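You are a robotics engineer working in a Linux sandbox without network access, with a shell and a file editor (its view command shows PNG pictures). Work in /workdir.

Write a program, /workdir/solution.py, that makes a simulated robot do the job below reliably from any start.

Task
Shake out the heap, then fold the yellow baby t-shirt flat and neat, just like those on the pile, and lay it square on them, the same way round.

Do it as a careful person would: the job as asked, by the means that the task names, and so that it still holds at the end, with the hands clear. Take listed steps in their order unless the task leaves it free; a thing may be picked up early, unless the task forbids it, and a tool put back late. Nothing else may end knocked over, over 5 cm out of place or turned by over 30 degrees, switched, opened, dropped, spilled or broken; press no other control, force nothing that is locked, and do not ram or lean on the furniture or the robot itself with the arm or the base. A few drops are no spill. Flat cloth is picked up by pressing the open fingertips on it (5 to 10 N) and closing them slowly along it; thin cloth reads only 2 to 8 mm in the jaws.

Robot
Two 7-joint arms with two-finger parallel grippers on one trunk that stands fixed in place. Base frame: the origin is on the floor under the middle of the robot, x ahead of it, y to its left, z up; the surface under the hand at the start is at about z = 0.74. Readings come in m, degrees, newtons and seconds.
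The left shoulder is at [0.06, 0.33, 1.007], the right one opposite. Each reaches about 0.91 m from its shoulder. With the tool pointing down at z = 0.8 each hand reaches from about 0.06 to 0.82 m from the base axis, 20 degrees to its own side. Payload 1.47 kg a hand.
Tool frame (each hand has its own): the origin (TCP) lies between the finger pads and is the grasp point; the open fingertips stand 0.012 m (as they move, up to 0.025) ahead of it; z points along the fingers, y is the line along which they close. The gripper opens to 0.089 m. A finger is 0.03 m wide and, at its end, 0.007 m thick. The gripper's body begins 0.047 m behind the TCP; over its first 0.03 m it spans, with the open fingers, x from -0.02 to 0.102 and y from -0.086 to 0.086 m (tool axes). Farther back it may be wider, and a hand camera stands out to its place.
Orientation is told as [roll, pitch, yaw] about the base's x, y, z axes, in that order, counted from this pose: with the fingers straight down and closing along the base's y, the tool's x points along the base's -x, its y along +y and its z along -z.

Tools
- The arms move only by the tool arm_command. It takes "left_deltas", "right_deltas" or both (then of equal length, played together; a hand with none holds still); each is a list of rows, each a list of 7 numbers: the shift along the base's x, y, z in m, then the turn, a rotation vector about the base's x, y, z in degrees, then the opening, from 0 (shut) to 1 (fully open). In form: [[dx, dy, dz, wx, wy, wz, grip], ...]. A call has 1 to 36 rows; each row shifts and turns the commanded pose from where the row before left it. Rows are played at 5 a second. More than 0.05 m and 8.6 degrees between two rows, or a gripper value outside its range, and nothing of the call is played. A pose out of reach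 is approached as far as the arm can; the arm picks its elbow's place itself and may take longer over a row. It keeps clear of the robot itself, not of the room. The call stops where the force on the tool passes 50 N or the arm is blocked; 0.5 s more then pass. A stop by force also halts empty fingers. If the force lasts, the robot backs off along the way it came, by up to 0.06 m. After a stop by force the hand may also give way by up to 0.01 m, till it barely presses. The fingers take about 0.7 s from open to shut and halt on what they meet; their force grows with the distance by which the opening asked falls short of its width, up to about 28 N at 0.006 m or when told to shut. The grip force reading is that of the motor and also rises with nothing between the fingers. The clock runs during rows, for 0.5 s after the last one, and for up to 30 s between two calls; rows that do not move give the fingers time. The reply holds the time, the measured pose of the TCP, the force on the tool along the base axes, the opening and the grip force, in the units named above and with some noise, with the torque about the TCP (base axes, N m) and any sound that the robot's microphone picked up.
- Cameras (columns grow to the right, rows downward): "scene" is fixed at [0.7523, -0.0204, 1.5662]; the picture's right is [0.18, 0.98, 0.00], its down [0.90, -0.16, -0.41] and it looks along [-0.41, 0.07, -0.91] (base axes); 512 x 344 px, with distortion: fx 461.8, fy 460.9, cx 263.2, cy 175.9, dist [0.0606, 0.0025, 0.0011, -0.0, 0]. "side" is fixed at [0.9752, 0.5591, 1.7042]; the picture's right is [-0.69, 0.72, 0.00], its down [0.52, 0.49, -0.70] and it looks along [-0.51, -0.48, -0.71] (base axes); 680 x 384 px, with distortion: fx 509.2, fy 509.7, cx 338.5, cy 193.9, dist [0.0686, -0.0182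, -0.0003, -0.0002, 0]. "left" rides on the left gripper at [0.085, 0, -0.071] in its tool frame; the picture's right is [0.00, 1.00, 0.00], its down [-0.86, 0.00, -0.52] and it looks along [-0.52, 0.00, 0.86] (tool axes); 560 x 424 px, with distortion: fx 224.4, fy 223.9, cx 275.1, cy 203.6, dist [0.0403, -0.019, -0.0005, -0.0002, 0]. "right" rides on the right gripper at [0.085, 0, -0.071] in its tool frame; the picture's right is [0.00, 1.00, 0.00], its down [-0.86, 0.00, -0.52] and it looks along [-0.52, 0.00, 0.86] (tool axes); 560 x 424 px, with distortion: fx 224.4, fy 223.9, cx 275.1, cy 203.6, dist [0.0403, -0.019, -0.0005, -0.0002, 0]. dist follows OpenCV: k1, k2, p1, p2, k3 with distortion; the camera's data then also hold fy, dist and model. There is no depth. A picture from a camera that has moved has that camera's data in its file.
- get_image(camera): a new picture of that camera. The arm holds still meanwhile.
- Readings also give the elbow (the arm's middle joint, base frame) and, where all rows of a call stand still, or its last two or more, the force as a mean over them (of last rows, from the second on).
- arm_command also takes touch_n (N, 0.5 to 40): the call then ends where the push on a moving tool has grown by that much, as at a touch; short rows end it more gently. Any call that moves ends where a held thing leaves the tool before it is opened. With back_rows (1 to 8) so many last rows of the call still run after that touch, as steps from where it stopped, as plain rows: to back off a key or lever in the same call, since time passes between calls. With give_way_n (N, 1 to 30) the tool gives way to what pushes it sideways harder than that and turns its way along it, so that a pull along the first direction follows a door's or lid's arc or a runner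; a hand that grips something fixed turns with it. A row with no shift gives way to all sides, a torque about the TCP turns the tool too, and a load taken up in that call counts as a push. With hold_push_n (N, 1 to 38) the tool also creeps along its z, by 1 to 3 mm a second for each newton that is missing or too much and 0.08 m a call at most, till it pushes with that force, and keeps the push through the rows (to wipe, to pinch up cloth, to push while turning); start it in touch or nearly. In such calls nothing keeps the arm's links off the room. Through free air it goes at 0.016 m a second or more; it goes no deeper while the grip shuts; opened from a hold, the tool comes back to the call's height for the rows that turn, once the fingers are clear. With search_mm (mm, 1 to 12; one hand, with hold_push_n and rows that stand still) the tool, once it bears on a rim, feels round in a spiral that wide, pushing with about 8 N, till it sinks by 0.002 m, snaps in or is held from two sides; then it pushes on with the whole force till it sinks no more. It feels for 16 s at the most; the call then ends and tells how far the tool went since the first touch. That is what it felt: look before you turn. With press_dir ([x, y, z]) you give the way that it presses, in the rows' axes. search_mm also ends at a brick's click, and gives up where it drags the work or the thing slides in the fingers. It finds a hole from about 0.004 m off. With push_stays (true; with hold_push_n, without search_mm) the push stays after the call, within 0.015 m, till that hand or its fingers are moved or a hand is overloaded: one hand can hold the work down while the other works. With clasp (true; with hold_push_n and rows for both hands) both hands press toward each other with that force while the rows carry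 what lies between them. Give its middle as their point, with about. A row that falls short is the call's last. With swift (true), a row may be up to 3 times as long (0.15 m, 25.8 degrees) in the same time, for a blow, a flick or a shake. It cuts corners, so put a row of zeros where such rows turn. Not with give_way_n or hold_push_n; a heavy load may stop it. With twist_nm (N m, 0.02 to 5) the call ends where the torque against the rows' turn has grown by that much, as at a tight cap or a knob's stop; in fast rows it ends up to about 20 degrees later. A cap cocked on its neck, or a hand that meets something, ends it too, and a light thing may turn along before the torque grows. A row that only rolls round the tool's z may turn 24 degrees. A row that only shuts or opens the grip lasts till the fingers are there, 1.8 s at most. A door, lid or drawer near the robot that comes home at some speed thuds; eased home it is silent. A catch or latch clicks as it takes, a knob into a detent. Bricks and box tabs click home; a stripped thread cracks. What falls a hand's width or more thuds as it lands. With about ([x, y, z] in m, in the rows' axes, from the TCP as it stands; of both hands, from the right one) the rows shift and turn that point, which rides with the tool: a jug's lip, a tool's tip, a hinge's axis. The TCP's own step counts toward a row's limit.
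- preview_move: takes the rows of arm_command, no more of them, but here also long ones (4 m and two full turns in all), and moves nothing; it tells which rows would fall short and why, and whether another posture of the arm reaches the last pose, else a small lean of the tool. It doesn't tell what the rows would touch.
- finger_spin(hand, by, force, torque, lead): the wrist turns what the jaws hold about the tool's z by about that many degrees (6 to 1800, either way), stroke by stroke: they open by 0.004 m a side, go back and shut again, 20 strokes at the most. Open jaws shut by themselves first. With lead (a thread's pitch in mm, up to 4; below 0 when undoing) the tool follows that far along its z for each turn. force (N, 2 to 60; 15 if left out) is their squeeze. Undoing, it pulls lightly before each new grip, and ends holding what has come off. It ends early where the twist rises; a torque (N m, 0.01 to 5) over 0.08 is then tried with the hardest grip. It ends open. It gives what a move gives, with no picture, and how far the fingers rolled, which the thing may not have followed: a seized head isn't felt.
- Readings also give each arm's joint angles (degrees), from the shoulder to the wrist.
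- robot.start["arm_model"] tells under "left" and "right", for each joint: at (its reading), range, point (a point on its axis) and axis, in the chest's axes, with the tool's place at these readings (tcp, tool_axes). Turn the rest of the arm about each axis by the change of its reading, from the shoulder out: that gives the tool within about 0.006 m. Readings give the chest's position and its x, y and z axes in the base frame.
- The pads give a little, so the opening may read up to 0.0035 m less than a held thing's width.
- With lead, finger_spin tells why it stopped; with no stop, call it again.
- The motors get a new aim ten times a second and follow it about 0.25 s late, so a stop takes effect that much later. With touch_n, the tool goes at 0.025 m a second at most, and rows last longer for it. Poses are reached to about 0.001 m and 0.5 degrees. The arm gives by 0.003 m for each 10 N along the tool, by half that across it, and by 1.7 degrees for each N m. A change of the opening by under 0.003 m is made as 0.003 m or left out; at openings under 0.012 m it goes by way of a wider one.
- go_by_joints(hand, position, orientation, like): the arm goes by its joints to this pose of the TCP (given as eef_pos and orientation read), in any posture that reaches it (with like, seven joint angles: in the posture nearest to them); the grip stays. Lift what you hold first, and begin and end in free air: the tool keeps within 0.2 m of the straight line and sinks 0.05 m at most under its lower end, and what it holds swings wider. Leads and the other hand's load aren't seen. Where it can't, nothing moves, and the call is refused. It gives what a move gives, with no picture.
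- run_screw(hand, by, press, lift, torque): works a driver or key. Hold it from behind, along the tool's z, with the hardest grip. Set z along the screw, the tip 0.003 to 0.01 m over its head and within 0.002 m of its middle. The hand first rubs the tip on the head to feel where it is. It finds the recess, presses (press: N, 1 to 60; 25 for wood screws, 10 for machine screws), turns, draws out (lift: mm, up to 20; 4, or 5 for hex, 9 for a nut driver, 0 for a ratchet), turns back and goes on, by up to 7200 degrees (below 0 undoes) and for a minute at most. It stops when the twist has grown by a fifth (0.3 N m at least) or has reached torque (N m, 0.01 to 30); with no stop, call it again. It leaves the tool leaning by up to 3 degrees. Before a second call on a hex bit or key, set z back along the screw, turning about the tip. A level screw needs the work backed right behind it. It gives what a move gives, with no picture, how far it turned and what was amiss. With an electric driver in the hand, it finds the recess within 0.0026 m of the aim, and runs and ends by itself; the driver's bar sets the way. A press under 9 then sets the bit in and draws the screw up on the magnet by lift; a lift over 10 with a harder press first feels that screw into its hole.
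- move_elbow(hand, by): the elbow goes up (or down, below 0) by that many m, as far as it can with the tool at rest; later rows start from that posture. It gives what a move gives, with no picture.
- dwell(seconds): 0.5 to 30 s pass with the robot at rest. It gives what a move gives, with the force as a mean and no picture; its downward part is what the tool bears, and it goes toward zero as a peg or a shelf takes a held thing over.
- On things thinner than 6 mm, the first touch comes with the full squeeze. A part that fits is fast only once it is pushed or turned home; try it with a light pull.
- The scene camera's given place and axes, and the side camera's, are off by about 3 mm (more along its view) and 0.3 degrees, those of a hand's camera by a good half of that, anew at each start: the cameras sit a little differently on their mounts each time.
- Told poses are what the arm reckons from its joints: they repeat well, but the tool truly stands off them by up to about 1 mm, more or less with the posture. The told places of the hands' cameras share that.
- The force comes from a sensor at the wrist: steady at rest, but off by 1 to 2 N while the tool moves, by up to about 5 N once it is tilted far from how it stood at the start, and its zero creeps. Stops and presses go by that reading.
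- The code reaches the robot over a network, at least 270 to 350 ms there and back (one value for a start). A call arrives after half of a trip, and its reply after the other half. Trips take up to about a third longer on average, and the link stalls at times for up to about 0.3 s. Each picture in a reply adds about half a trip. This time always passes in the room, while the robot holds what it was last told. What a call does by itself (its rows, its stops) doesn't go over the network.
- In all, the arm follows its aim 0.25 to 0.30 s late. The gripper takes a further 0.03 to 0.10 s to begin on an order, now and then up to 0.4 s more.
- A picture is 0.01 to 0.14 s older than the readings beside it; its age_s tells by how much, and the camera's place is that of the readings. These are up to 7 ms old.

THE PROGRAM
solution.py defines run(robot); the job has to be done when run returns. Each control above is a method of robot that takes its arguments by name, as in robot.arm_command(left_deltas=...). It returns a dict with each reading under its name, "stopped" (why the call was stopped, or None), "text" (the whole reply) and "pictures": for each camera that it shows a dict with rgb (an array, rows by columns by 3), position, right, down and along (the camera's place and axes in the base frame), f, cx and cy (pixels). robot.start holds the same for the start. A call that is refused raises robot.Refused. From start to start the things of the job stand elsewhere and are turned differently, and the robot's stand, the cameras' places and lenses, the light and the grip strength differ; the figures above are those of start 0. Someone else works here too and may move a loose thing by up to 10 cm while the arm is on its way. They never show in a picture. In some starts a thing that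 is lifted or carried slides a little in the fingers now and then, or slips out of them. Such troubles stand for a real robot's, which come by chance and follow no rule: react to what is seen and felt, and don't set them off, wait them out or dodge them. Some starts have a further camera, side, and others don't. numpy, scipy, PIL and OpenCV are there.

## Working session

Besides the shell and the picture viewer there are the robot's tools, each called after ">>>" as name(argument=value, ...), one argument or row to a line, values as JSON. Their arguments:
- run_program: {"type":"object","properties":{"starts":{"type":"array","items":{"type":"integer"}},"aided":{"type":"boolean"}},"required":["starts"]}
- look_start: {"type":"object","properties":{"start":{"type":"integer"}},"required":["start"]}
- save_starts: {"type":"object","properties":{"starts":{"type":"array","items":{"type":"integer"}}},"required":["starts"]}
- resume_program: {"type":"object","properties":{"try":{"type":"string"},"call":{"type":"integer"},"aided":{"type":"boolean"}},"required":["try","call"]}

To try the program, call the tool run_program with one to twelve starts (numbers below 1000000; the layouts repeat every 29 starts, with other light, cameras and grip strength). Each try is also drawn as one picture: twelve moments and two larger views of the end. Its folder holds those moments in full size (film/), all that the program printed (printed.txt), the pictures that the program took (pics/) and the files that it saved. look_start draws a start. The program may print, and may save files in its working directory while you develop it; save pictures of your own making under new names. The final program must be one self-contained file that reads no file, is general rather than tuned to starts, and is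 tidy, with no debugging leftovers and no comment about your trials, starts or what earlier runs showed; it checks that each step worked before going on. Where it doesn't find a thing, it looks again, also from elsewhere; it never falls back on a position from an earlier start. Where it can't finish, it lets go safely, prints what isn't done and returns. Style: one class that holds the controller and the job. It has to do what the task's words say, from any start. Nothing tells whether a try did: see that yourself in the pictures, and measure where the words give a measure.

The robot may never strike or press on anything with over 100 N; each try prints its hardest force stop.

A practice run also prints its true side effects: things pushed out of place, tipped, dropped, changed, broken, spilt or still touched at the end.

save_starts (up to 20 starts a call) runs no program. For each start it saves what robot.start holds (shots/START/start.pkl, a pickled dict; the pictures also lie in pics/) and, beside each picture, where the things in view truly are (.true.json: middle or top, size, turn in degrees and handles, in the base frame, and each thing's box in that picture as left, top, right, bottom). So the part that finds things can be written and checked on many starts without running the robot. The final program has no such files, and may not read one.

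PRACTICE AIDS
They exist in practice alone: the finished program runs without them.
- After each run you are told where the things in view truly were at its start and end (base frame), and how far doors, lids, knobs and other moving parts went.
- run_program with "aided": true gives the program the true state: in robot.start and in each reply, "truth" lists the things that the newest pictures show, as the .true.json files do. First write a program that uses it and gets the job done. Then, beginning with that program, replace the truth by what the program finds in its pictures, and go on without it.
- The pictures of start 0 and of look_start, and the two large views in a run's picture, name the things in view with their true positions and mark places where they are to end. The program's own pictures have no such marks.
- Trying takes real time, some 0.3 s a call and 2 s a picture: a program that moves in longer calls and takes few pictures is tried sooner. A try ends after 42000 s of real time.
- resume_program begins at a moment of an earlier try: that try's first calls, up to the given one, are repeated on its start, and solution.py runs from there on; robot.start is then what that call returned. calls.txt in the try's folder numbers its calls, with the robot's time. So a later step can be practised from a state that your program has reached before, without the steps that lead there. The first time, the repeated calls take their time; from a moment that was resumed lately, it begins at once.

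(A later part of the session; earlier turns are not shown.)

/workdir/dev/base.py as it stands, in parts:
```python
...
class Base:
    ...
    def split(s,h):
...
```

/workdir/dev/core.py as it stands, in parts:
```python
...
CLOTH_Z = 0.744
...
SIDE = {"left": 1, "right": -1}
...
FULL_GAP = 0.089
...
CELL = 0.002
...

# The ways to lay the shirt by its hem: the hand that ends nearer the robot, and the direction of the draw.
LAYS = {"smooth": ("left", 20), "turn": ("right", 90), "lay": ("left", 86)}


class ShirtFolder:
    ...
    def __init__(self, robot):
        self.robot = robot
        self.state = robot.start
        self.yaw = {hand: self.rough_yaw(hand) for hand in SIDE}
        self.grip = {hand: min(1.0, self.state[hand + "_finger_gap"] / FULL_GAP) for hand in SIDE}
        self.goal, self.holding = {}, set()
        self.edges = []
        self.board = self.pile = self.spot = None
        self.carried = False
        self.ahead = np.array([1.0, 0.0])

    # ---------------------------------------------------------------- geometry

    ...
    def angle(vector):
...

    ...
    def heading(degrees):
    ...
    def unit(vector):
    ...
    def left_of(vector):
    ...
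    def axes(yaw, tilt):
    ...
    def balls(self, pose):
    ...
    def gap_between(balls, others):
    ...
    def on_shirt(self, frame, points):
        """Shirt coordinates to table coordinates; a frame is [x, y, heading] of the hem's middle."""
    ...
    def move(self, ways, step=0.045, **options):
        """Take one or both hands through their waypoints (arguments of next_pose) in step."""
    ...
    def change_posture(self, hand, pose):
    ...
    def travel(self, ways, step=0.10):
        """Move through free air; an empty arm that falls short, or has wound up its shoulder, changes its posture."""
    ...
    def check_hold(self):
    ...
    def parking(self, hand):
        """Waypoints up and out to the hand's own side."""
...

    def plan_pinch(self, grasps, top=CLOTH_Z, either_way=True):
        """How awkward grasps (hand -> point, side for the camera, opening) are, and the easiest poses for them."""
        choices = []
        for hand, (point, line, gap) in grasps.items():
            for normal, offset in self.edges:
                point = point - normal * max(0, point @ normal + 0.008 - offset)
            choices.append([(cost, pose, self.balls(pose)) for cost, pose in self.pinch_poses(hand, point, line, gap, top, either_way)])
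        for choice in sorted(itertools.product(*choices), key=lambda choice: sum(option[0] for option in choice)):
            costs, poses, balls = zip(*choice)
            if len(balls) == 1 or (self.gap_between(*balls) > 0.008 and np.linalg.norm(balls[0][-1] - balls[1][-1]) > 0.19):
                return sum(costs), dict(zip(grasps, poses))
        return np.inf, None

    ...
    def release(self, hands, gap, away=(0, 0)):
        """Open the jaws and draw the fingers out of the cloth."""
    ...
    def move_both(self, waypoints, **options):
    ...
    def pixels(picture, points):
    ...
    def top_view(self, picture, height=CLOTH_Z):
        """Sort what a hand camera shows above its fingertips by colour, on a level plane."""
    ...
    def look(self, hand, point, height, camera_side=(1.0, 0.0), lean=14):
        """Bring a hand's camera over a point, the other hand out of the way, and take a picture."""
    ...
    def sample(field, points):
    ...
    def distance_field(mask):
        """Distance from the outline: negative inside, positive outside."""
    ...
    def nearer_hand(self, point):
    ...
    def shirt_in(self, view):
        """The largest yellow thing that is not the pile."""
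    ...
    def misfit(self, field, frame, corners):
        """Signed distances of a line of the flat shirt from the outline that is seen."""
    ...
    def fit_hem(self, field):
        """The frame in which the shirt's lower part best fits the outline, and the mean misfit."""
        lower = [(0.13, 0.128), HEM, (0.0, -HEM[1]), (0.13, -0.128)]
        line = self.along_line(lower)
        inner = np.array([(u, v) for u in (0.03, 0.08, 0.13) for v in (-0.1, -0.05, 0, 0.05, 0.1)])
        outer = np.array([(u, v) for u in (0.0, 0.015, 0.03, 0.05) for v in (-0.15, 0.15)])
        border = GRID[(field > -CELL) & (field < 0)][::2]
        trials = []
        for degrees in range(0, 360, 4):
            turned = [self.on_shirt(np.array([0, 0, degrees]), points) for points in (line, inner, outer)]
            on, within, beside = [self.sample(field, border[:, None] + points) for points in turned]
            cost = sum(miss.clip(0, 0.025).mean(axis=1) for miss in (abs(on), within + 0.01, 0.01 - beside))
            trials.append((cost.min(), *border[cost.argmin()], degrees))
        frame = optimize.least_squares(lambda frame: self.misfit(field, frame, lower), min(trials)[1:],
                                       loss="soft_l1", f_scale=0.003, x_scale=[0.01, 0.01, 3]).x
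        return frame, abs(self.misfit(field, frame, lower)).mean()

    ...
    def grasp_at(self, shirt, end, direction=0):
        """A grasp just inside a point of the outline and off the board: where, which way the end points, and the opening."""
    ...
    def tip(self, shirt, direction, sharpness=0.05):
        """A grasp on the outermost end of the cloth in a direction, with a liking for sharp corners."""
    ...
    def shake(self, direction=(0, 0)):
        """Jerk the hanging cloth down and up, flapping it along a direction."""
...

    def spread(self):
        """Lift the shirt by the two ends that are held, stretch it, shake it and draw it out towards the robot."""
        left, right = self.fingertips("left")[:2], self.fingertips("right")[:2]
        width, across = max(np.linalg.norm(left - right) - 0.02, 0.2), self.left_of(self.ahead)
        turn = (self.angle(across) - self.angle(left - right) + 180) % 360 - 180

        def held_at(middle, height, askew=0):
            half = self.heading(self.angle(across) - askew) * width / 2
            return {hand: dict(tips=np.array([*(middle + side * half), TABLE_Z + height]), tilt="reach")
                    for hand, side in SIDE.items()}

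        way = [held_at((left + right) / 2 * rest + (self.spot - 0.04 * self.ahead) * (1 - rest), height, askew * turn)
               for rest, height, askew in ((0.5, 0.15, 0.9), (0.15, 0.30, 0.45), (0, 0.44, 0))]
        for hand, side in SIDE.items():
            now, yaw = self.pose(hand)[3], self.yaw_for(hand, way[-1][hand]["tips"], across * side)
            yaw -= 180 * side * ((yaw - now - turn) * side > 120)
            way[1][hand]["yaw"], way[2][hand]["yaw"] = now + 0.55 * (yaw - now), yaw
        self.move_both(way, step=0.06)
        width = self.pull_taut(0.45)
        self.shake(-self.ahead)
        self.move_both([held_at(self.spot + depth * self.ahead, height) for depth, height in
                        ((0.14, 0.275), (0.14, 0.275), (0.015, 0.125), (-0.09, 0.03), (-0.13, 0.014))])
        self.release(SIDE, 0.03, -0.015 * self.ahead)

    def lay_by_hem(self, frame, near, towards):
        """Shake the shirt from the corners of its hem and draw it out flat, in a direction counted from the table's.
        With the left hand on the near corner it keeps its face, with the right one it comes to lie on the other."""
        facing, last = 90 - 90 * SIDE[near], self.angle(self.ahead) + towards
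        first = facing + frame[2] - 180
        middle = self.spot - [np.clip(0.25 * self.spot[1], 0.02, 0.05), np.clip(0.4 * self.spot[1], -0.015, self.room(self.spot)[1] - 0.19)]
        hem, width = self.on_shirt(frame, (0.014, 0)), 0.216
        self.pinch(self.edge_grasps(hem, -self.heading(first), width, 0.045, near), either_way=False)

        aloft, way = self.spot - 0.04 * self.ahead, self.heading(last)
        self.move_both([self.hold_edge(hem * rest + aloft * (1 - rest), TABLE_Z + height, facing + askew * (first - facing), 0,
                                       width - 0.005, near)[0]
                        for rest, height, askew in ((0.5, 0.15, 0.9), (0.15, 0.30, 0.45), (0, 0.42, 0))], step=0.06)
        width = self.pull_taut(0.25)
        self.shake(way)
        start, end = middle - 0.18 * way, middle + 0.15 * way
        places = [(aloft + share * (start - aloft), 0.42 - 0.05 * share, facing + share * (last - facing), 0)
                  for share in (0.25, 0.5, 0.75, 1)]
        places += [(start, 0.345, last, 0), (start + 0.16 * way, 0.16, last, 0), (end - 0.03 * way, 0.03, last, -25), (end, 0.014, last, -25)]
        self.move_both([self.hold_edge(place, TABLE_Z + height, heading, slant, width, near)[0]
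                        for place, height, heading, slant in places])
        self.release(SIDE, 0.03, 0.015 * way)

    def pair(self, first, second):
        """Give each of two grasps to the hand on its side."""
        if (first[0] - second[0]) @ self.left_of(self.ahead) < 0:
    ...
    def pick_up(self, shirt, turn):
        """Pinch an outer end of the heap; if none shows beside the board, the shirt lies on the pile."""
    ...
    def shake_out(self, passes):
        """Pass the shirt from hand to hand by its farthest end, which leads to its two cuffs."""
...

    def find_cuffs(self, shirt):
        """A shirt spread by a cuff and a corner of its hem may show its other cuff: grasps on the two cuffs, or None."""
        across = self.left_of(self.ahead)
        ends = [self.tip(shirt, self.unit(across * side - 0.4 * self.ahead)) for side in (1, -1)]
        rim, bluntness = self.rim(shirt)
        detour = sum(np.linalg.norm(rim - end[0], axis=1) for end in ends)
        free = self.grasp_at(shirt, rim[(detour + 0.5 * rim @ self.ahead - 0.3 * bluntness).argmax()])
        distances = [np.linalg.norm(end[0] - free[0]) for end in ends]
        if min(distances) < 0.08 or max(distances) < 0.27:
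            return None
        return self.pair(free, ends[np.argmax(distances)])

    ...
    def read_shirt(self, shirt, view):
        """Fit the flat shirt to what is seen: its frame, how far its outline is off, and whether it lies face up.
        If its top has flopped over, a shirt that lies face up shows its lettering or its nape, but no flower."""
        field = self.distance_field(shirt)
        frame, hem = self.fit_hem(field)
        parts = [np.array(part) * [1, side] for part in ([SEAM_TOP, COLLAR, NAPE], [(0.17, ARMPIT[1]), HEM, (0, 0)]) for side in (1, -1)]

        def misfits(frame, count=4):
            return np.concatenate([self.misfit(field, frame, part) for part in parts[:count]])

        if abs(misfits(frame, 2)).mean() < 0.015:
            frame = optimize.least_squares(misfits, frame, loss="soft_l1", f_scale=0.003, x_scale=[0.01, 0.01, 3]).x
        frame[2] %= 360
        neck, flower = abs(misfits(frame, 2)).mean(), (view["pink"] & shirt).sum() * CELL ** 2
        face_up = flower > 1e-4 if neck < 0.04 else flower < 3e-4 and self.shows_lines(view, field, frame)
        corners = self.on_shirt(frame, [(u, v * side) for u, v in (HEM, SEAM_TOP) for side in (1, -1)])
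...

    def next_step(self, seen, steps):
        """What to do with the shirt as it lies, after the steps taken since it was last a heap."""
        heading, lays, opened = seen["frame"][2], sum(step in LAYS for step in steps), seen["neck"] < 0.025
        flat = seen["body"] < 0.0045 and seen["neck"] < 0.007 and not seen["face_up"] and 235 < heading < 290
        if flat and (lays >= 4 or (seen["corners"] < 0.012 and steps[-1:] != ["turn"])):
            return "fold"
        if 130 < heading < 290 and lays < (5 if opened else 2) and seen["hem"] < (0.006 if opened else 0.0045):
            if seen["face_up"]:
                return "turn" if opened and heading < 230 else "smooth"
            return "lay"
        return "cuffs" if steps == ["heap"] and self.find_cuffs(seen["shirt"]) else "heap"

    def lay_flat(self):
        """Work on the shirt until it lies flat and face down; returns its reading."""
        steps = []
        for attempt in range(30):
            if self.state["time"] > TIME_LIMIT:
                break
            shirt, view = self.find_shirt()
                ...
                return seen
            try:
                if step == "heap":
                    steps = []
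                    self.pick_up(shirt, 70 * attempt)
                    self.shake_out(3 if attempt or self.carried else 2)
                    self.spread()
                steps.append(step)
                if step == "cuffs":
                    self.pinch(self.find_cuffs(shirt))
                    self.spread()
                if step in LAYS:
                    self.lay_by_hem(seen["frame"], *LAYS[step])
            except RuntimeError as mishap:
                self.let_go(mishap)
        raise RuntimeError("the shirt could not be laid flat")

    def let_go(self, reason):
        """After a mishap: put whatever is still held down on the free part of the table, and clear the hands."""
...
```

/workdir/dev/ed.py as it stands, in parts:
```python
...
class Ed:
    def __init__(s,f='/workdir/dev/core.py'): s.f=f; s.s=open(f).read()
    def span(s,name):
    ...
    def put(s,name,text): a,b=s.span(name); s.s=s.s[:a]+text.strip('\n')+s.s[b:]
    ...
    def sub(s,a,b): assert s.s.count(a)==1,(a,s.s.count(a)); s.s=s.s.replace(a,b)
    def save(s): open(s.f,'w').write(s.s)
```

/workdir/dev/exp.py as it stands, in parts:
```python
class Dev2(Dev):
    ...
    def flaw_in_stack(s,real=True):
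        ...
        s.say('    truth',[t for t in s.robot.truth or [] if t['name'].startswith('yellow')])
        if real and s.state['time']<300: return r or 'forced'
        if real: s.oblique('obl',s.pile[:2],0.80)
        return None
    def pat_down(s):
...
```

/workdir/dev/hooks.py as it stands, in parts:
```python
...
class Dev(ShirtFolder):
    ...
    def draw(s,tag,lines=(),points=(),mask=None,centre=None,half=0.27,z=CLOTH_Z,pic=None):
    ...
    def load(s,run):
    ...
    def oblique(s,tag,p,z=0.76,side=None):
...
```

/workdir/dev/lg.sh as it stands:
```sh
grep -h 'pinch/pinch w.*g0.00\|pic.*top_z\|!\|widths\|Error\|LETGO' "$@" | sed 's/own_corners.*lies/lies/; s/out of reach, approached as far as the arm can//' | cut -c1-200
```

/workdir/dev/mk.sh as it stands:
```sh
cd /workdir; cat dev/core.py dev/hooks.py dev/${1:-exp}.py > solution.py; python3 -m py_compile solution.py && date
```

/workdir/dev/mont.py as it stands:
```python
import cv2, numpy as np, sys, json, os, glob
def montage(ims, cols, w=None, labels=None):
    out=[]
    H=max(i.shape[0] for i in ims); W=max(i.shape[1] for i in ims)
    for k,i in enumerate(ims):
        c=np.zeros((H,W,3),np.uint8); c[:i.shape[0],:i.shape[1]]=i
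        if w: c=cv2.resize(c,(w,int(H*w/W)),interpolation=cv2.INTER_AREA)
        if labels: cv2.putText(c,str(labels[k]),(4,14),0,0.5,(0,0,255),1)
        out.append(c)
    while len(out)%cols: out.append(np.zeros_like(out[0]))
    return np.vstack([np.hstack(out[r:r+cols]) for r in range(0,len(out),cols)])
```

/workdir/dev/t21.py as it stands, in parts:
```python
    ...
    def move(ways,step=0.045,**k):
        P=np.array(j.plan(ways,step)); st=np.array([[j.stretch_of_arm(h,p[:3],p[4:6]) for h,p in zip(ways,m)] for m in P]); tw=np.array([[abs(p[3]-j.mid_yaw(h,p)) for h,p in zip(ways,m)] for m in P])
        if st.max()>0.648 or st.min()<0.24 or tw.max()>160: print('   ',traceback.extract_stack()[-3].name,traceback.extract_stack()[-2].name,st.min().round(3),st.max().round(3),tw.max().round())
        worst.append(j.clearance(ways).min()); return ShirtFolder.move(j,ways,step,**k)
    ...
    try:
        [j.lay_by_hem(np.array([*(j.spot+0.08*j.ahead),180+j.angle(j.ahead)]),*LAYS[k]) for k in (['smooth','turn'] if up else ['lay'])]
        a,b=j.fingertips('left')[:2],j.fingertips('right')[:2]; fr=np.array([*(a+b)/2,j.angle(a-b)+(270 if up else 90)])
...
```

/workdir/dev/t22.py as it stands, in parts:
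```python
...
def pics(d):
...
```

```bash
cd /workdir; python3 - <<'EOF'
import sys,glob,cv2,os
sys.path.insert(0,'dev')
from mont import montage
ims=[];names=[]
for n in (24,26,35,37,46):
    d=f'runs/025_start{n}'
    P=sorted(glob.glob(d+'/v*_pinch.jpg'))[:5]
    for f in P: ims.append(cv2.imread(f)); names.append(f'{n} '+os.path.basename(f))
cv2.imwrite('viz/a.jpg',montage(ims,5,380,names),[1,88])
EOF
```

```text
(no output)
```

View /workdir/viz/a.jpg

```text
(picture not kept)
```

```bash
cd /workdir; cat > /tmp/e.py <<'EOF'
import sys; sys.path.insert(0,'/workdir/dev')
from ed import Ed
e=Ed()
e.sub('''
# The ways to lay the shirt by its hem: the hand that ends nearer the robot, and the direction of the draw.
LAYS = {"smooth": ("left", 20), "turn": ("right", 90), "lay": ("left", 86)}
''','')
e.sub('''        self.ahead = np.array([1.0, 0.0])
''','''        self.ahead = np.array([1.0, 0.0])
        self.to_collar = -self.ahead
''')
e.sub('''        """The frame in which the shirt's lower part best fits the outline, and the mean misfit."""''',
'''        """The frame, turned about as the shirt was last laid, in which its lower part best fits the outline; and the misfit."""''')
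e.sub("        for degrees in range(0, 360, 4):\n            turned","        for degrees in self.angle(self.to_collar) + np.arange(-40, 41, 4):\n            turned")
e.sub('''    def spread(self):
        """Lift the shirt by the two ends that are held, stretch it, shake it and draw it out towards the robot."""''',
'''    def spread(self, towards):
        """Lift the shirt by the two ends that are held, stretch it, shake it and draw it out towards or away from the robot."""''')
e.sub('''        self.shake(-self.ahead)
        self.move_both([held_at(self.spot + depth * self.ahead, height) for depth, height in
                        ((0.14, 0.275), (0.14, 0.275), (0.015, 0.125), (-0.09, 0.03), (-0.13, 0.014))])
        self.release(SIDE, 0.03, -0.015 * self.ahead)''','''        self.shake(towards)
        self.move_both([held_at(self.spot + drawn * towards, height) for drawn, height in
                        ((-0.14, 0.275), (-0.14, 0.275), (-0.015, 0.125), (0.09, 0.03), (0.13, 0.014))])
        self.release(SIDE, 0.03, 0.015 * towards)
        self.to_collar = towards''')
e.sub('''    def lay_by_hem(self, frame, near, towards):
        """Shake the shirt from the corners of its hem and draw it out flat, in a direction counted from the table's.
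        With the left hand on the near corner it keeps its face, with the right one it comes to lie on the other."""
        facing, last = 90 - 90 * SIDE[near], self.angle(self.ahead) + towards
        first = facing + frame[2] - 180
''','''    def lay_by_hem(self, frame):
        """Shake the shirt from the corners of its hem, turn it and draw it out flat to the left, with the same face up."""
        first = (frame[2] - 90) % 360 - 90
        near, facing, last = ("left", 0, 86) if first < 115 else ("right", 180, 90)
        last += self.angle(self.ahead)
''')
e.sub('''        self.release(SIDE, 0.03, 0.015 * way)

    def pair''','''        self.release(SIDE, 0.03, 0.015 * way)
        self.to_collar = -way

    def pair''')
e.put('find_cuffs','''
    def find_ends(self, shirt):
        """Grasps on the two ends by which the shirt was last spread."""
        return [self.tip(shirt, self.unit(self.left_of(self.to_collar) * side + 0.4 * self.to_collar)) for side in (1, -1)]

    def find_cuffs(self, shirt):
        """A shirt spread by a cuff and a corner of its hem may show its other cuff: grasps on the two cuffs, or None."""
        ends = self.find_ends(shirt)
        rim, bluntness = self.rim(shirt)
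        detour = sum(np.linalg.norm(rim - end[0], axis=1) for end in ends)
        free = self.grasp_at(shirt, rim[(detour - 0.5 * rim @ self.to_collar - 0.3 * bluntness).argmax()])
        distances = [np.linalg.norm(end[0] - free[0]) for end in ends]
        if min(distances) < 0.08 or max(distances) < 0.27:
            return None
        return free, ends[np.argmax(distances)]
''')
e.sub("        frame[2] %= 360\n","")
e.put('next_step','''
    def next_step(self, seen, steps):
        """What to do with the shirt as it lies, after the steps taken since it was last a heap."""
        lays, opened = steps.count("lay"), seen["neck"] < 0.025
        crosswise = self.heading(seen["frame"][2]) @ self.heading(265) > 0.9
        flat = seen["body"] < 0.0045 and seen["neck"] < 0.007
        if flat and crosswise and not seen["face_up"] and (seen["corners"] < 0.012 or lays >= 2):
            return "fold"
        if seen["hem"] < (0.006 if opened else 0.0045) and (steps or opened):
            if seen["face_up"]:
                return "turn" if not crosswise and steps.count("turn") < 3 else "heap"
            return "lay" if lays < (4 if opened else 2) else "heap"
        if not steps or lays:
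            return "heap"
        if "cuffs" not in steps and self.find_cuffs(seen["shirt"]):
            return "cuffs"
        return "heap" if "turn" in steps else "turn"
''')
e.sub('''            try:
                if step == "heap":
                    steps = []
                    self.pick_up(shirt, 70 * attempt)
                    self.shake_out(3 if attempt or self.carried else 2)
                    self.spread()
                steps.append(step)
                if step == "cuffs":
                    self.pinch(self.find_cuffs(shirt))
                    self.spread()
                if step in LAYS:
                    self.lay_by_hem(seen["frame"], *LAYS[step])
''','''            try:
                if step == "heap":
                    steps = []
                    self.pick_up(shirt, 70 * attempt)
                    self.shake_out(3 if attempt or self.carried else 2)
                    self.spread(-self.ahead)
                steps.append(step)
                if step == "cuffs":
                    self.pinch(self.pair(*self.find_cuffs(shirt)))
                    self.spread(-self.ahead)
                if step == "turn":
                    self.pinch(self.pair(*self.find_ends(shirt)))
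                    self.spread(-np.sign(self.to_collar @ self.ahead) * self.ahead)
                if step == "lay":
                    self.lay_by_hem(seen["frame"])
''')
e.sub('''    def plan_pinch(self, grasps, top=CLOTH_Z, either_way=True):''','''    def plan_pinch(self, grasps, top=CLOTH_Z, either_way=True, margin=0.0):''')
e.sub('''            if len(balls) == 1 or (self.gap_between(*balls) > 0.008 and np.linalg.norm(balls[0][-1] - balls[1][-1]) > 0.19):
                return sum(costs), dict(zip(grasps, poses))''','''            if len(balls) == 1 or min(self.gap_between(*balls) - 0.008, np.linalg.norm(balls[0][-1] - balls[1][-1]) - 0.19) > margin:
                return sum(costs), dict(zip(grasps, poses))''')
e.put('pinch','''
    def hover(self, grasps, top, either_way):
        """Bring the hands over their grasps; arms that fall short try again from an easy posture, leaning further apart."""
        free = [hand for hand in SIDE if hand not in self.holding]
        for margin in (0, 0.008, 0.016):
            _, poses = self.plan_pinch(grasps, top, either_way, margin)
            if poses is None:
                break
            over = {hand: self.parking(hand) for hand in free}
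            for hand, pose in poses.items():
                over[hand] = [dict(at=pose[:3] - 0.07 * self.axes(0, pose[4:6])[:, 2], yaw=pose[3], tilt=pose[4:6], grip=pose[6])]
            self.travel(over)
            if max(map(self.shortfall, grasps)) < 0.02:
                return poses
            self.travel({hand: self.parking(hand) for hand in free})
            for hand in grasps:
                self.change_posture(hand, self.goal[hand])
        raise RuntimeError("the hands cannot get at the cloth")

    def pinch(self, grasps, top=CLOTH_Z, drift=(0, 0), either_way=True):
        """Press the open fingertips on the cloth and close them along it, drifting so that one finger stays put."""
        poses = self.hover(grasps, top, either_way)
        self.move({hand: [dict(at=pose[:3], yaw=pose[3], tilt=pose[4:6], grip=pose[6], rows=4)] for hand, pose in poses.items()})
        if max(map(self.shortfall, grasps)) > 0.015:
            raise RuntimeError("the cloth is out of reach")
        self.move({hand: [dict(rows=3), dict(grip=0.016 / FULL_GAP, by=[*np.multiply(drift, gap / 2 - 0.006), 0], rows=4),
                          dict(grip=0.0)] for hand, (_, _, gap) in grasps.items()}, hold_push_n=7.0)
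        self.holding |= set(grasps)
        self.check_hold()
''')
e.save()
EOF
python3 /tmp/e.py; cat dev/t22.py | head -20; grep -h -B1 "out of reach" runs/02[245]_*/log.txt | grep -v "^--" | sed -E 's/F\[[^]]*\]//g; s/g0.[0-9]*//g; s/out of reach, approached as far as the arm can//' | awk '/^\[/{printf "%s %s ",$2,$4} /!/{print}' | cut -c1-200
```

```text
# measures on recorded pictures: shoulders before the fold, and the stack at the end
from t10 import *
import ast
def pics(d):
    L=open(d+'/log.txt').read().split('\n'); fs=[x for x in sorted(glob.glob(d+'/pics/*.png')) if '/000_' not in x]
    P=[i for i,l in enumerate(L) if '] pic ' in l]
    for f,i in zip(fs[-len(P):],P):
        k=i+1
        while k<len(L) and not L[k].startswith('['): k+=1
        yield f,'\n'.join(L[i:k])
if __name__=='__main__':
  for d in sorted(glob.glob('/workdir/runs/%s'%sys.argv[1])):
    j=job(os.path.basename(d))
    for f,t in pics(d):
        if 'read h' in t:
            p=load(f); v=j.top_view(p); sh=j.shirt_in(v); r=j.read_shirt(sh,v)
            if r['neck']<0.02:
                F=j.distance_field(sh)
                print(d[-11:],f[-9:-4],'h%.1f b%.1f n%.1f'%(r['hem']*1e3,r['body']*1e3,r['neck']*1e3),(j.sample(F,j.on_shirt(r['frame'],np.array([SEAM_TOP,SEAM_TOP,HEM,HEM])*[[1,-1],[1,1],[1,-1],[1,1]]))*1e3).round(0))
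look/look/travel t36.8     ! right hand : row 6 (row 6: the arm is stretched; short by 0.07 m and 5.0 degrees)
look/look/travel t38.1     ! right hand : row 1 (row 1: the arm is stretched; short by 0.069 m and 5.0 degrees)
look/look/travel t39.5     ! right hand : row 1 (row 1: the arm is stretched; short by 0.069 m and 5.0 degrees)
look/look/travel t213.8     ! left hand : row 1 (row 1: the arm is stretched; short by 0.013 m and 0.0 degrees)
pinch/pinch/travel t244.1     ! right hand : row 7 (row 7: the arm would meet the other arm; short by 0.014 m and 1.0 degrees)
look/look/travel t256.6     ! left hand : row 1 (row 1: the arm is stretched; short by 0.02 m and 0.0 degrees)
look/look/travel t475.1     ! left hand : row 4 (row 4: joint 3, 5 at its end (1 is at the shoulder); short by 0.066 m and 8.0 degrees)
look/look/travel t476.2     ! left hand : row 1 (row 1: joint 3, 5 at its end (1 is at the shoulder); short by 0.043 m and 5.0 degrees)
look/look/travel t477.8     ! left hand : row 1 (row 1: joint 3, 5 at its end (1 is at the shoulder); short by 0.061 m and 7.0 degrees)
look/look/travel t478.9     ! left hand : row 1 (row 1: joint 3, 5 at its end (1 is at the shoulder); short by 0.06 m and 7.0 degrees)
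pinch/pinch/travel t204.4     ! right hand : row 9 (row 9: the arm would meet the other arm; short by 0.009 m and 1.0 degrees)
pinch/pinch/travel t230.6     ! right hand : row 7 (row 7: the arm would meet the other arm; short by 0.013 m and 1.0 degrees)
pinch/pinch/travel t279.9     ! right hand : row 7 (row 7: the arm would meet the other arm; short by 0.013 m and 1.0 degrees)
look/look/travel t264.4     ! right hand : row 7 (row 7: joint 6, 7 at its end (1 is at the shoulder); short by 0.011 m and 2.0 degrees)
look/look/travel t378.0     ! right hand : row 6 (row 6: the arm is stretched; short by 0.013 m and 1.0 degrees)
lay_flat/shake_out/hang_and_trail t500.5     ! left hand : row 3 (row 3: joint 1 at its end (1 is at the shoulder); short by 0.023 m and 1.0 degrees)
look/look/travel t127.4     ! right hand : row 5 (row 5: the arm is stretched; short by 0.007 m and 0.0 degrees)
look/look/travel t297.3     ! left hand : row 1 (row 1: the arm is stretched; short by 0.014 m and 0.0 degrees)
look/look/travel t219.1     ! left hand : row 1 (row 1: the arm is stretched; short by 0.012 m and 0.0 degrees)
pinch/pinch/travel t416.9     ! right hand : row 8 (row 8: the arm would meet the other arm; short by 0.077 m and 2.0 degrees)
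pinch/pinch/travel t418.0     ! right hand : row 1 (row 1: the arm would meet the other arm; short by 0.077 m and 2.0 degrees)
carry_to_pile t463.7     ! left hand : row 3 (row 3: the arm is stretched; short by 0.009 m and 1.0 degrees)
pinch/pinch/travel t263.8     ! right hand : row 7 (row 7: the arm would meet the other arm; short by 0.047 m and 0.0 degrees)
pinch/pinch/travel t266.0     ! right hand : row 2 (row 2: the arm would meet the other arm; short by 0.082 m and 1.0 degrees)
pinch/pinch/travel t267.1     ! right hand : row 1 (row 1: the arm would meet the other arm; short by 0.083 m and 0.0 degrees)
pinch/pinch/travel t328.7     ! right hand : row 7 (row 7: the arm would meet the other arm; short by 0.014 m and 1.0 degrees)
pinch/pinch/travel t310.4     ! right hand : row 8 (row 8: the arm would meet the other arm; short by 0.084 m and 3.0 degrees)
pinch/pinch/travel t311.4     ! right hand : row 1 (row 1: the arm would meet the other arm; short by 0.087 m and 3.0 degrees)
flaw_in_stack/oblique t387.9     ! right hand : row 2 (row 2: the arm is stretched; short by 0.027 m and 0.0 degrees)
flaw_in_stack/oblique t389.1     ! right hand : row 1 (row 1: the arm is stretched; short by 0.024 m and 0.0 degrees)
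```

```bash
cd /workdir/dev; cat > t24.py <<'EOF'
from t22 import *
from multiprocessing import Pool
def one(d):
    j=job(os.path.basename(d)); last=None; out=[]; away=False
    for f,t in pics(d):
        if 'read h' not in t: continue
        step=t.split('STEP ')[1].split()[0] if 'STEP' in t else None
        new=os.path.basename(d)>'026'
        away=new and last=='turn' and not away
        if last in('heap','cuffs') or (new and last=='turn'):
            j.to_collar=j.ahead*(1 if away else -1); v=j.top_view(load(f)); sh=j.shirt_in(v); r=j.read_shirt(sh,v); fr=r['frame']; F=j.distance_field(sh)
            if r['hem']<0.008:
                strip=j.on_shirt(fr,np.stack(np.mgrid[0.05:0.27:CELL,-0.024:0.024:CELL],axis=-1)); light=j.sample(v['light'],strip)
                lines=(ndimage.grey_closing(light,5)-light)*(j.sample(F,strip)<-0.006)
                g=j.on_shirt(fr,np.stack(np.mgrid[0.28:0.04:-0.001,0.09:-0.09:-0.001],axis=-1)); p=load(f)
                u,w=j.pixels(p,np.dstack([g,np.full(g.shape[:2],CLOTH_Z)])); im=cv2.remap(np.ascontiguousarray(p['rgb'][:,:,::-1]),u.astype('f4'),w.astype('f4'),cv2.INTER_CUBIC)
                out.append((r['face_up'],np.median(lines.max(axis=0)),'%s h%.0f f%.1f l%.0f u%d'%(d[-11:].replace('start','').strip('/')[1:],r['hem']*1e3,(v['pink']&sh).sum()*CELL**2*1e4,1e3*np.median(lines.max(axis=0)),r['face_up']),im))
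        last=step
    return out
if __name__=='__main__':
    from mont import montage
    R=sorted(sum(Pool(4).map(one,sorted(glob.glob('/workdir/runs/'+sys.argv[1]))),[]),key=lambda r:r[:2])
    ims=[]
    for r in R:
        im=r[3].copy(); cv2.putText(im,r[2],(1,232),0,0.38,(0,0,0),1); ims.append(im)
    ims+=[ims[0]*0]*(-len(ims)%10)
    cv2.imwrite('/workdir/viz/a.jpg',np.vstack([np.hstack(ims[i:i+10]) for i in range(0,len(ims),10)]),[1,92])
EOF
time python3 t24.py '02[245]_*'
```

```text
real	0m8.257s
user	0m13.988s
sys	0m1.474s
```

View /workdir/viz/a.jpg

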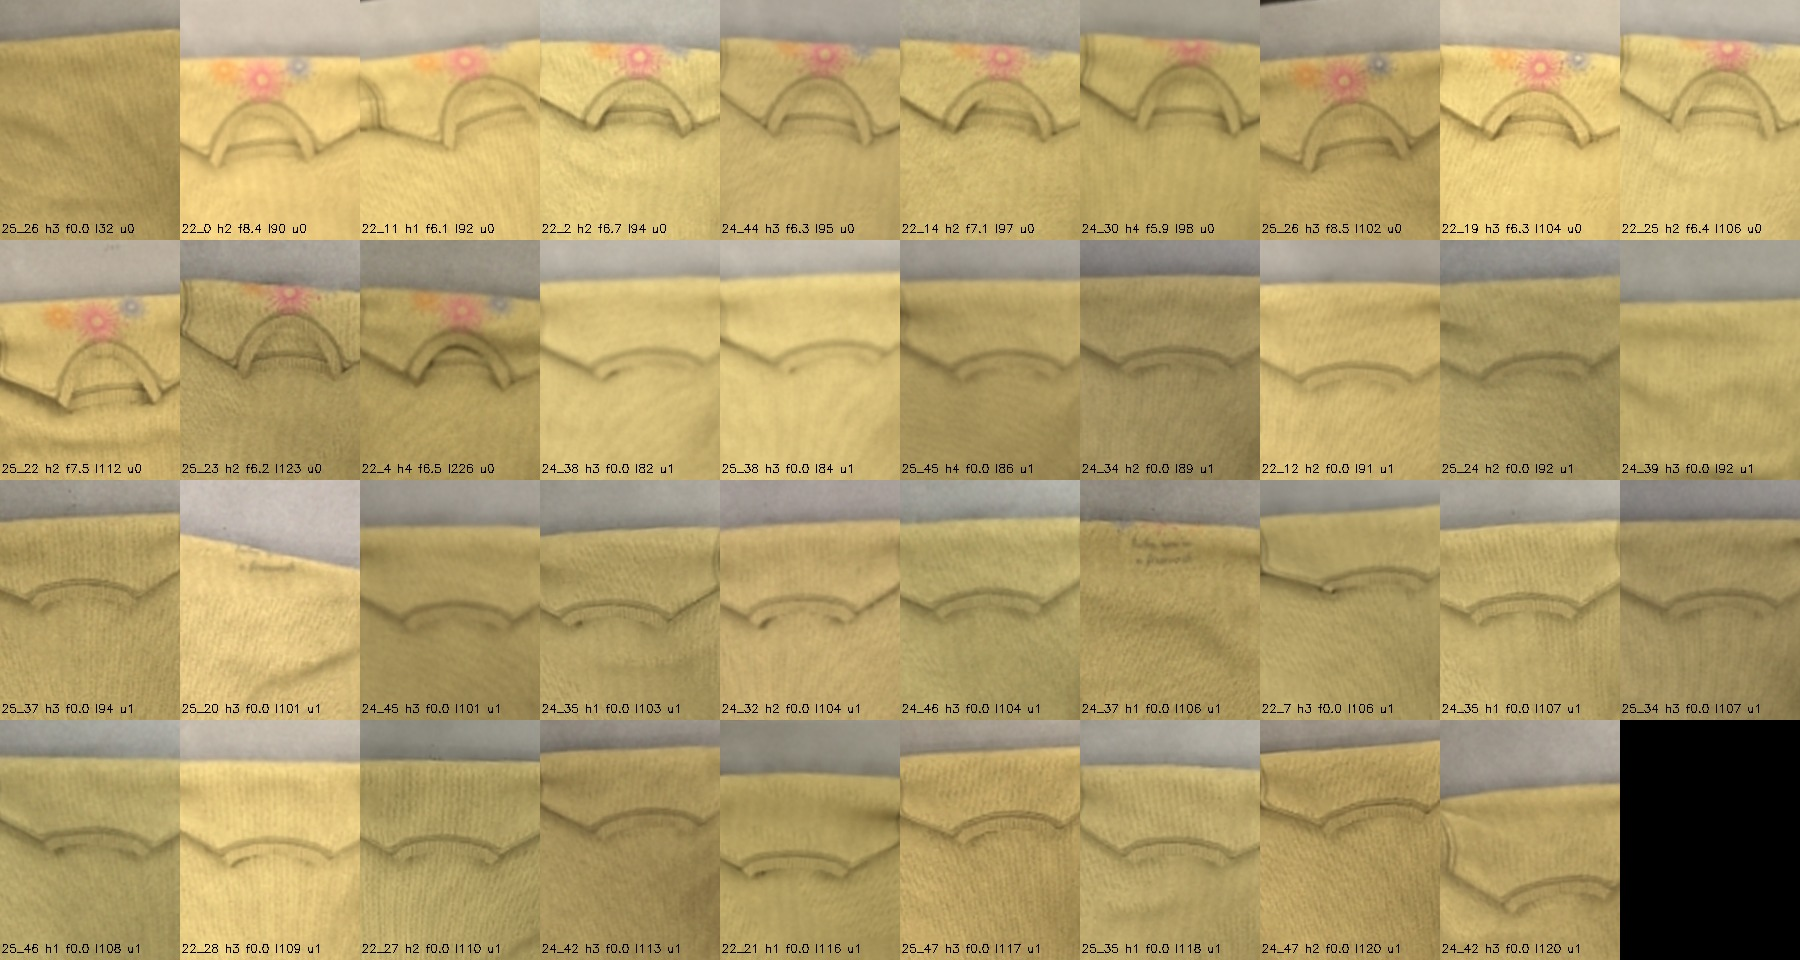

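```bash
cd /workdir/dev; python3 - <<'EOF'
from ed import Ed
e=Ed(); e.sub("np.mgrid[0.05:0.27:CELL","np.mgrid[0.09:0.27:CELL"); e.save()
e=Ed('t24.py'); e.sub("np.mgrid[0.05:0.27:CELL","np.mgrid[0.09:0.27:CELL"); e.sub("    ims=[]\n","    ims=[]; print([r[2] for r in R if r[1]<0.088])\n"); e.save()
e=Ed('t21.py')
e.sub("[j.lay_by_hem(np.array([*(j.spot+0.08*j.ahead),180+j.angle(j.ahead)]),*LAYS[k]) for k in (['smooth','turn'] if up else ['lay'])]",
"""ac=j.left_of(j.ahead)
        if up:
          for t in (1,-1,1):
            j.pinch(j.pair(*[(j.spot-t*0.13*j.ahead+0.19*s*ac,j.unit(s*ac-0.3*t*j.ahead),0.052) for s in(1,-1)])); j.spread(t*j.ahead); j.look(j.nearer_hand(j.spot),j.spot,0.48)
        j.lay_by_hem(np.array([*(j.spot+(-.1 if up else .08)*j.ahead),180*(1-up)+j.angle(j.ahead)]))""")
e.sub("st.min()<0.24","st.min()<0.2")
e.save()
e=Ed('exp.py'); e.sub("if real and s.state['time']<300: return r or 'forced'","if real and r and s.state['time']<330: return r"); e.sub("        if real: s.oblique('obl',s.pile[:2],0.80)\n",""); e.save()
EOF
python3 t24.py '02[245]_*'; python3 t21.py 11,20,23,24,19 2>&1 | tail -40; python3 t21.py 20 v | sed -n '/== 20 1/,$p' | head -42; sh mk.sh; cp core.py core_026.py
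```

```text
['24_39 h3 f0.0 l22 u0', '25_26 h3 f0.0 l29 u0', '24_38 h3 f0.0 l82 u1', '25_38 h3 f0.0 l84 u1', '25_45 h4 f0.0 l86 u1']
== 11 0 [0.55 0.21]
   pinch [0, 0, 0, 468, 576, 0] gap 0.008
== 11 1 [0.55 0.21]
   pinch [0, 576, 0, 0, 0, 36, 288, 576, 0] gap 0.008
== 20 0 [0.53 0.03]
    look travel 0.245 0.664 48.0
   pinch [0, 0, 0, 288, 180, 0] gap 0.01
== 20 1 [0.53 0.03]
   pinch [0, 0, 0, 0, 0, 0, 288, 180, 0] gap 0.01
== 23 0 [ 0.55 -0.08]
   pinch [0, 0, 0, 612, 180, 0] gap 0.01
== 23 1 [ 0.55 -0.08]
   pinch [0, 0, 0, 0, 0, 0, 612, 180, 0] gap 0.01
== 24 0 [ 0.58 -0.04]
    carry_to_pile move_both 0.412 0.649 106.0
    carry_to_pile move_both 0.27 0.65 103.0
   pinch [0, 0, 0, 288, 180, 0] gap 0.01
== 24 1 [ 0.58 -0.04]
    carry_to_pile move_both 0.414 0.649 106.0
    carry_to_pile move_both 0.27 0.65 103.0
   pinch [0, 0, 0, 0, 0, 0, 288, 180, 0] gap 0.01
== 19 0 [0.56 0.07]
   pinch [0, 0, 0, 288, 360, 0] gap 0.011
== 19 1 [0.56 0.07]
   pinch [0, 0, 0, 0, 0, 0, 288, 360, 0] gap 0.011
== 20 1 [0.53 0.03]
l [0.419 0.234 0.841] [ -0.   0. -80.] r [ 0.376 -0.144  0.841] [ 0.  0. 67.] 6
l [0.419 0.234 0.771] [ -0.   0. -80.] r [ 0.376 -0.144  0.771] [-0.  0. 67.] 4
l [0.419 0.234 0.771] [ -0.   0. -80.] r [ 0.376 -0.144  0.771] [ 0.  0. 67.] 8
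l [0.507 0.214 1.205] [ -0.   0. -97.] r [ 0.467 -0.144  1.205] [ 0.  0. 84.] 9
l [0.513 0.259 1.205] [ -0.   0. -97.] r [ 0.462 -0.188  1.205] [ 0.  0. 84.] 1
l [0.512 0.256 1.205] [ -0.   0. -97.] r [ 0.462 -0.185  1.205] [ 0.  0. 84.] 1
l [0.512 0.256 1.205] [ -0.   0. -97.] r [ 0.462 -0.185  1.205] [ 0.  0. 84.] 9
l [0.681 0.236 0.779] [ -0.   0. -97.] r [ 0.631 -0.205  0.779] [ 0.  0. 84.] 16
l [0.684 0.235 0.859] [ -0.   0. -97.] r [ 0.634 -0.206  0.859] [ 0.  0. 84.] 6
l [0.462 0.031 1.131] [  0.  14. 180.] r [ 0.38  -0.435  1.02 ] [  0.   0. 135.] 10
l [0.678 0.205 0.841] [   0.    0. -113.] r [ 0.635 -0.173  0.841] [  0.   0. 100.] 5
l [0.678 0.205 0.771] [   0.    0. -113.] r [ 0.635 -0.173  0.771] [  0.   0. 100.] 4
l [0.678 0.205 0.771] [   0.    0. -113.] r [ 0.635 -0.173  0.771] [  0.   0. 100.] 8
l [0.507 0.214 1.205] [  0.   0. -97.] r [ 0.467 -0.144  1.205] [ 0.  0. 84.] 9
l [0.513 0.259 1.205] [  0.   0. -97.] r [ 0.462 -0.188  1.205] [ 0.  0. 84.] 1
l [0.512 0.256 1.205] [  0.   0. -97.] r [ 0.462 -0.185  1.205] [ 0.  0. 84.] 1
l [0.512 0.256 1.205] [  0.   0. -97.] r [ 0.462 -0.185  1.205] [ 0.  0. 84.] 9
l [0.423 0.266 0.779] [  0.   0. -97.] r [ 0.373 -0.175  0.779] [ 0.  0. 84.] 17
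l [0.42  0.268 0.859] [  0.   0. -97.] r [ 0.37  -0.174  0.859] [ 0.  0. 84.] 6
l [0.462 0.031 1.131] [ -0.  14. 180.] r [ 0.38  -0.435  1.02 ] [  0.   0. 135.] 9
l [0.419 0.234 0.841] [  0.   0. -80.] r [ 0.376 -0.144  0.841] [ 0.  0. 67.] 6
l [0.419 0.234 0.771] [  0.   0. -80.] r [ 0.376 -0.144  0.771] [-0. -0. 67.] 4
l [0.419 0.234 0.771] [  0.   0. -80.] r [ 0.376 -0.144  0.771] [-0. -0. 67.] 8
l [0.507 0.214 1.205] [  0.   0. -97.] r [ 0.467 -0.144  1.205] [-0. -0. 84.] 9
l [0.513 0.259 1.205] [  0.   0. -97.] r [ 0.462 -0.188  1.205] [-0. -0. 84.] 1
l [0.512 0.256 1.205] [  0.   0. -97.] r [ 0.462 -0.185  1.205] [-0. -0. 84.] 1
l [0.512 0.256 1.205] [  0.   0. -97.] r [ 0.462 -0.185  1.205] [-0. -0. 84.] 9
l [0.681 0.236 0.779] [  0.   0. -97.] r [ 0.631 -0.205  0.779] [-0. -0. 84.] 16
l [0.684 0.235 0.859] [  0.   0. -97.] r [ 0.634 -0.206  0.859] [-0. -0. 84.] 6
l [0.462 0.031 1.131] [ -0.  14. 180.] r [ 0.38  -0.435  1.02 ] [ -0.  -0. 135.] 10
l [0.454 0.148 0.841] [ -0.   0. -96.] r [ 0.429 -0.067  0.841] [ -0.  -0. -96.] 7
l [0.454 0.148 0.771] [ -0.   0. -96.] r [ 0.429 -0.067  0.771] [ -0.  -0. -97.] 4
l [0.454 0.148 0.771] [ -0.   0. -96.] r [ 0.429 -0.067  0.771] [ -0.  -0. -97.] 8
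l [0.487 0.141 1.185] [  0.   0. -90.] r [ 0.487 -0.07   1.185] [ -0.  -0. -90.] 9
l [0.487 0.16  1.185] [  0.   0. -90.] r [ 0.487 -0.09   1.185] [ -0.  -0. -90.] 1
l [0.487 0.157 1.185] [  0.   0. -90.] r [ 0.487 -0.087  1.185] [ -0.  -0. -90.] 1
l [0.487 0.157 1.185] [  0.   0. -90.] r [ 0.487 -0.087  1.185] [ -0.  -0. -90.] 9
l [0.646 0.164 0.776] [ 26.   0. 173.] r [0.398 0.175 0.778] [-16.   9. 171.] 31
l [0.636 0.179 0.856] [ 26.   0. 173.] r [0.388 0.19  0.858] [-16.   9. 171.] 6
l [0.393 0.176 0.841] [ -0.  -0. -97.] r [ 0.339 -0.044  0.841] [ 0.  0. 83.] 6
l [0.393 0.176 0.771] [ -0.  -0. -97.] r [ 0.339 -0.044  0.771] [ 0.  0. 83.] 4
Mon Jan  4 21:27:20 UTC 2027
```

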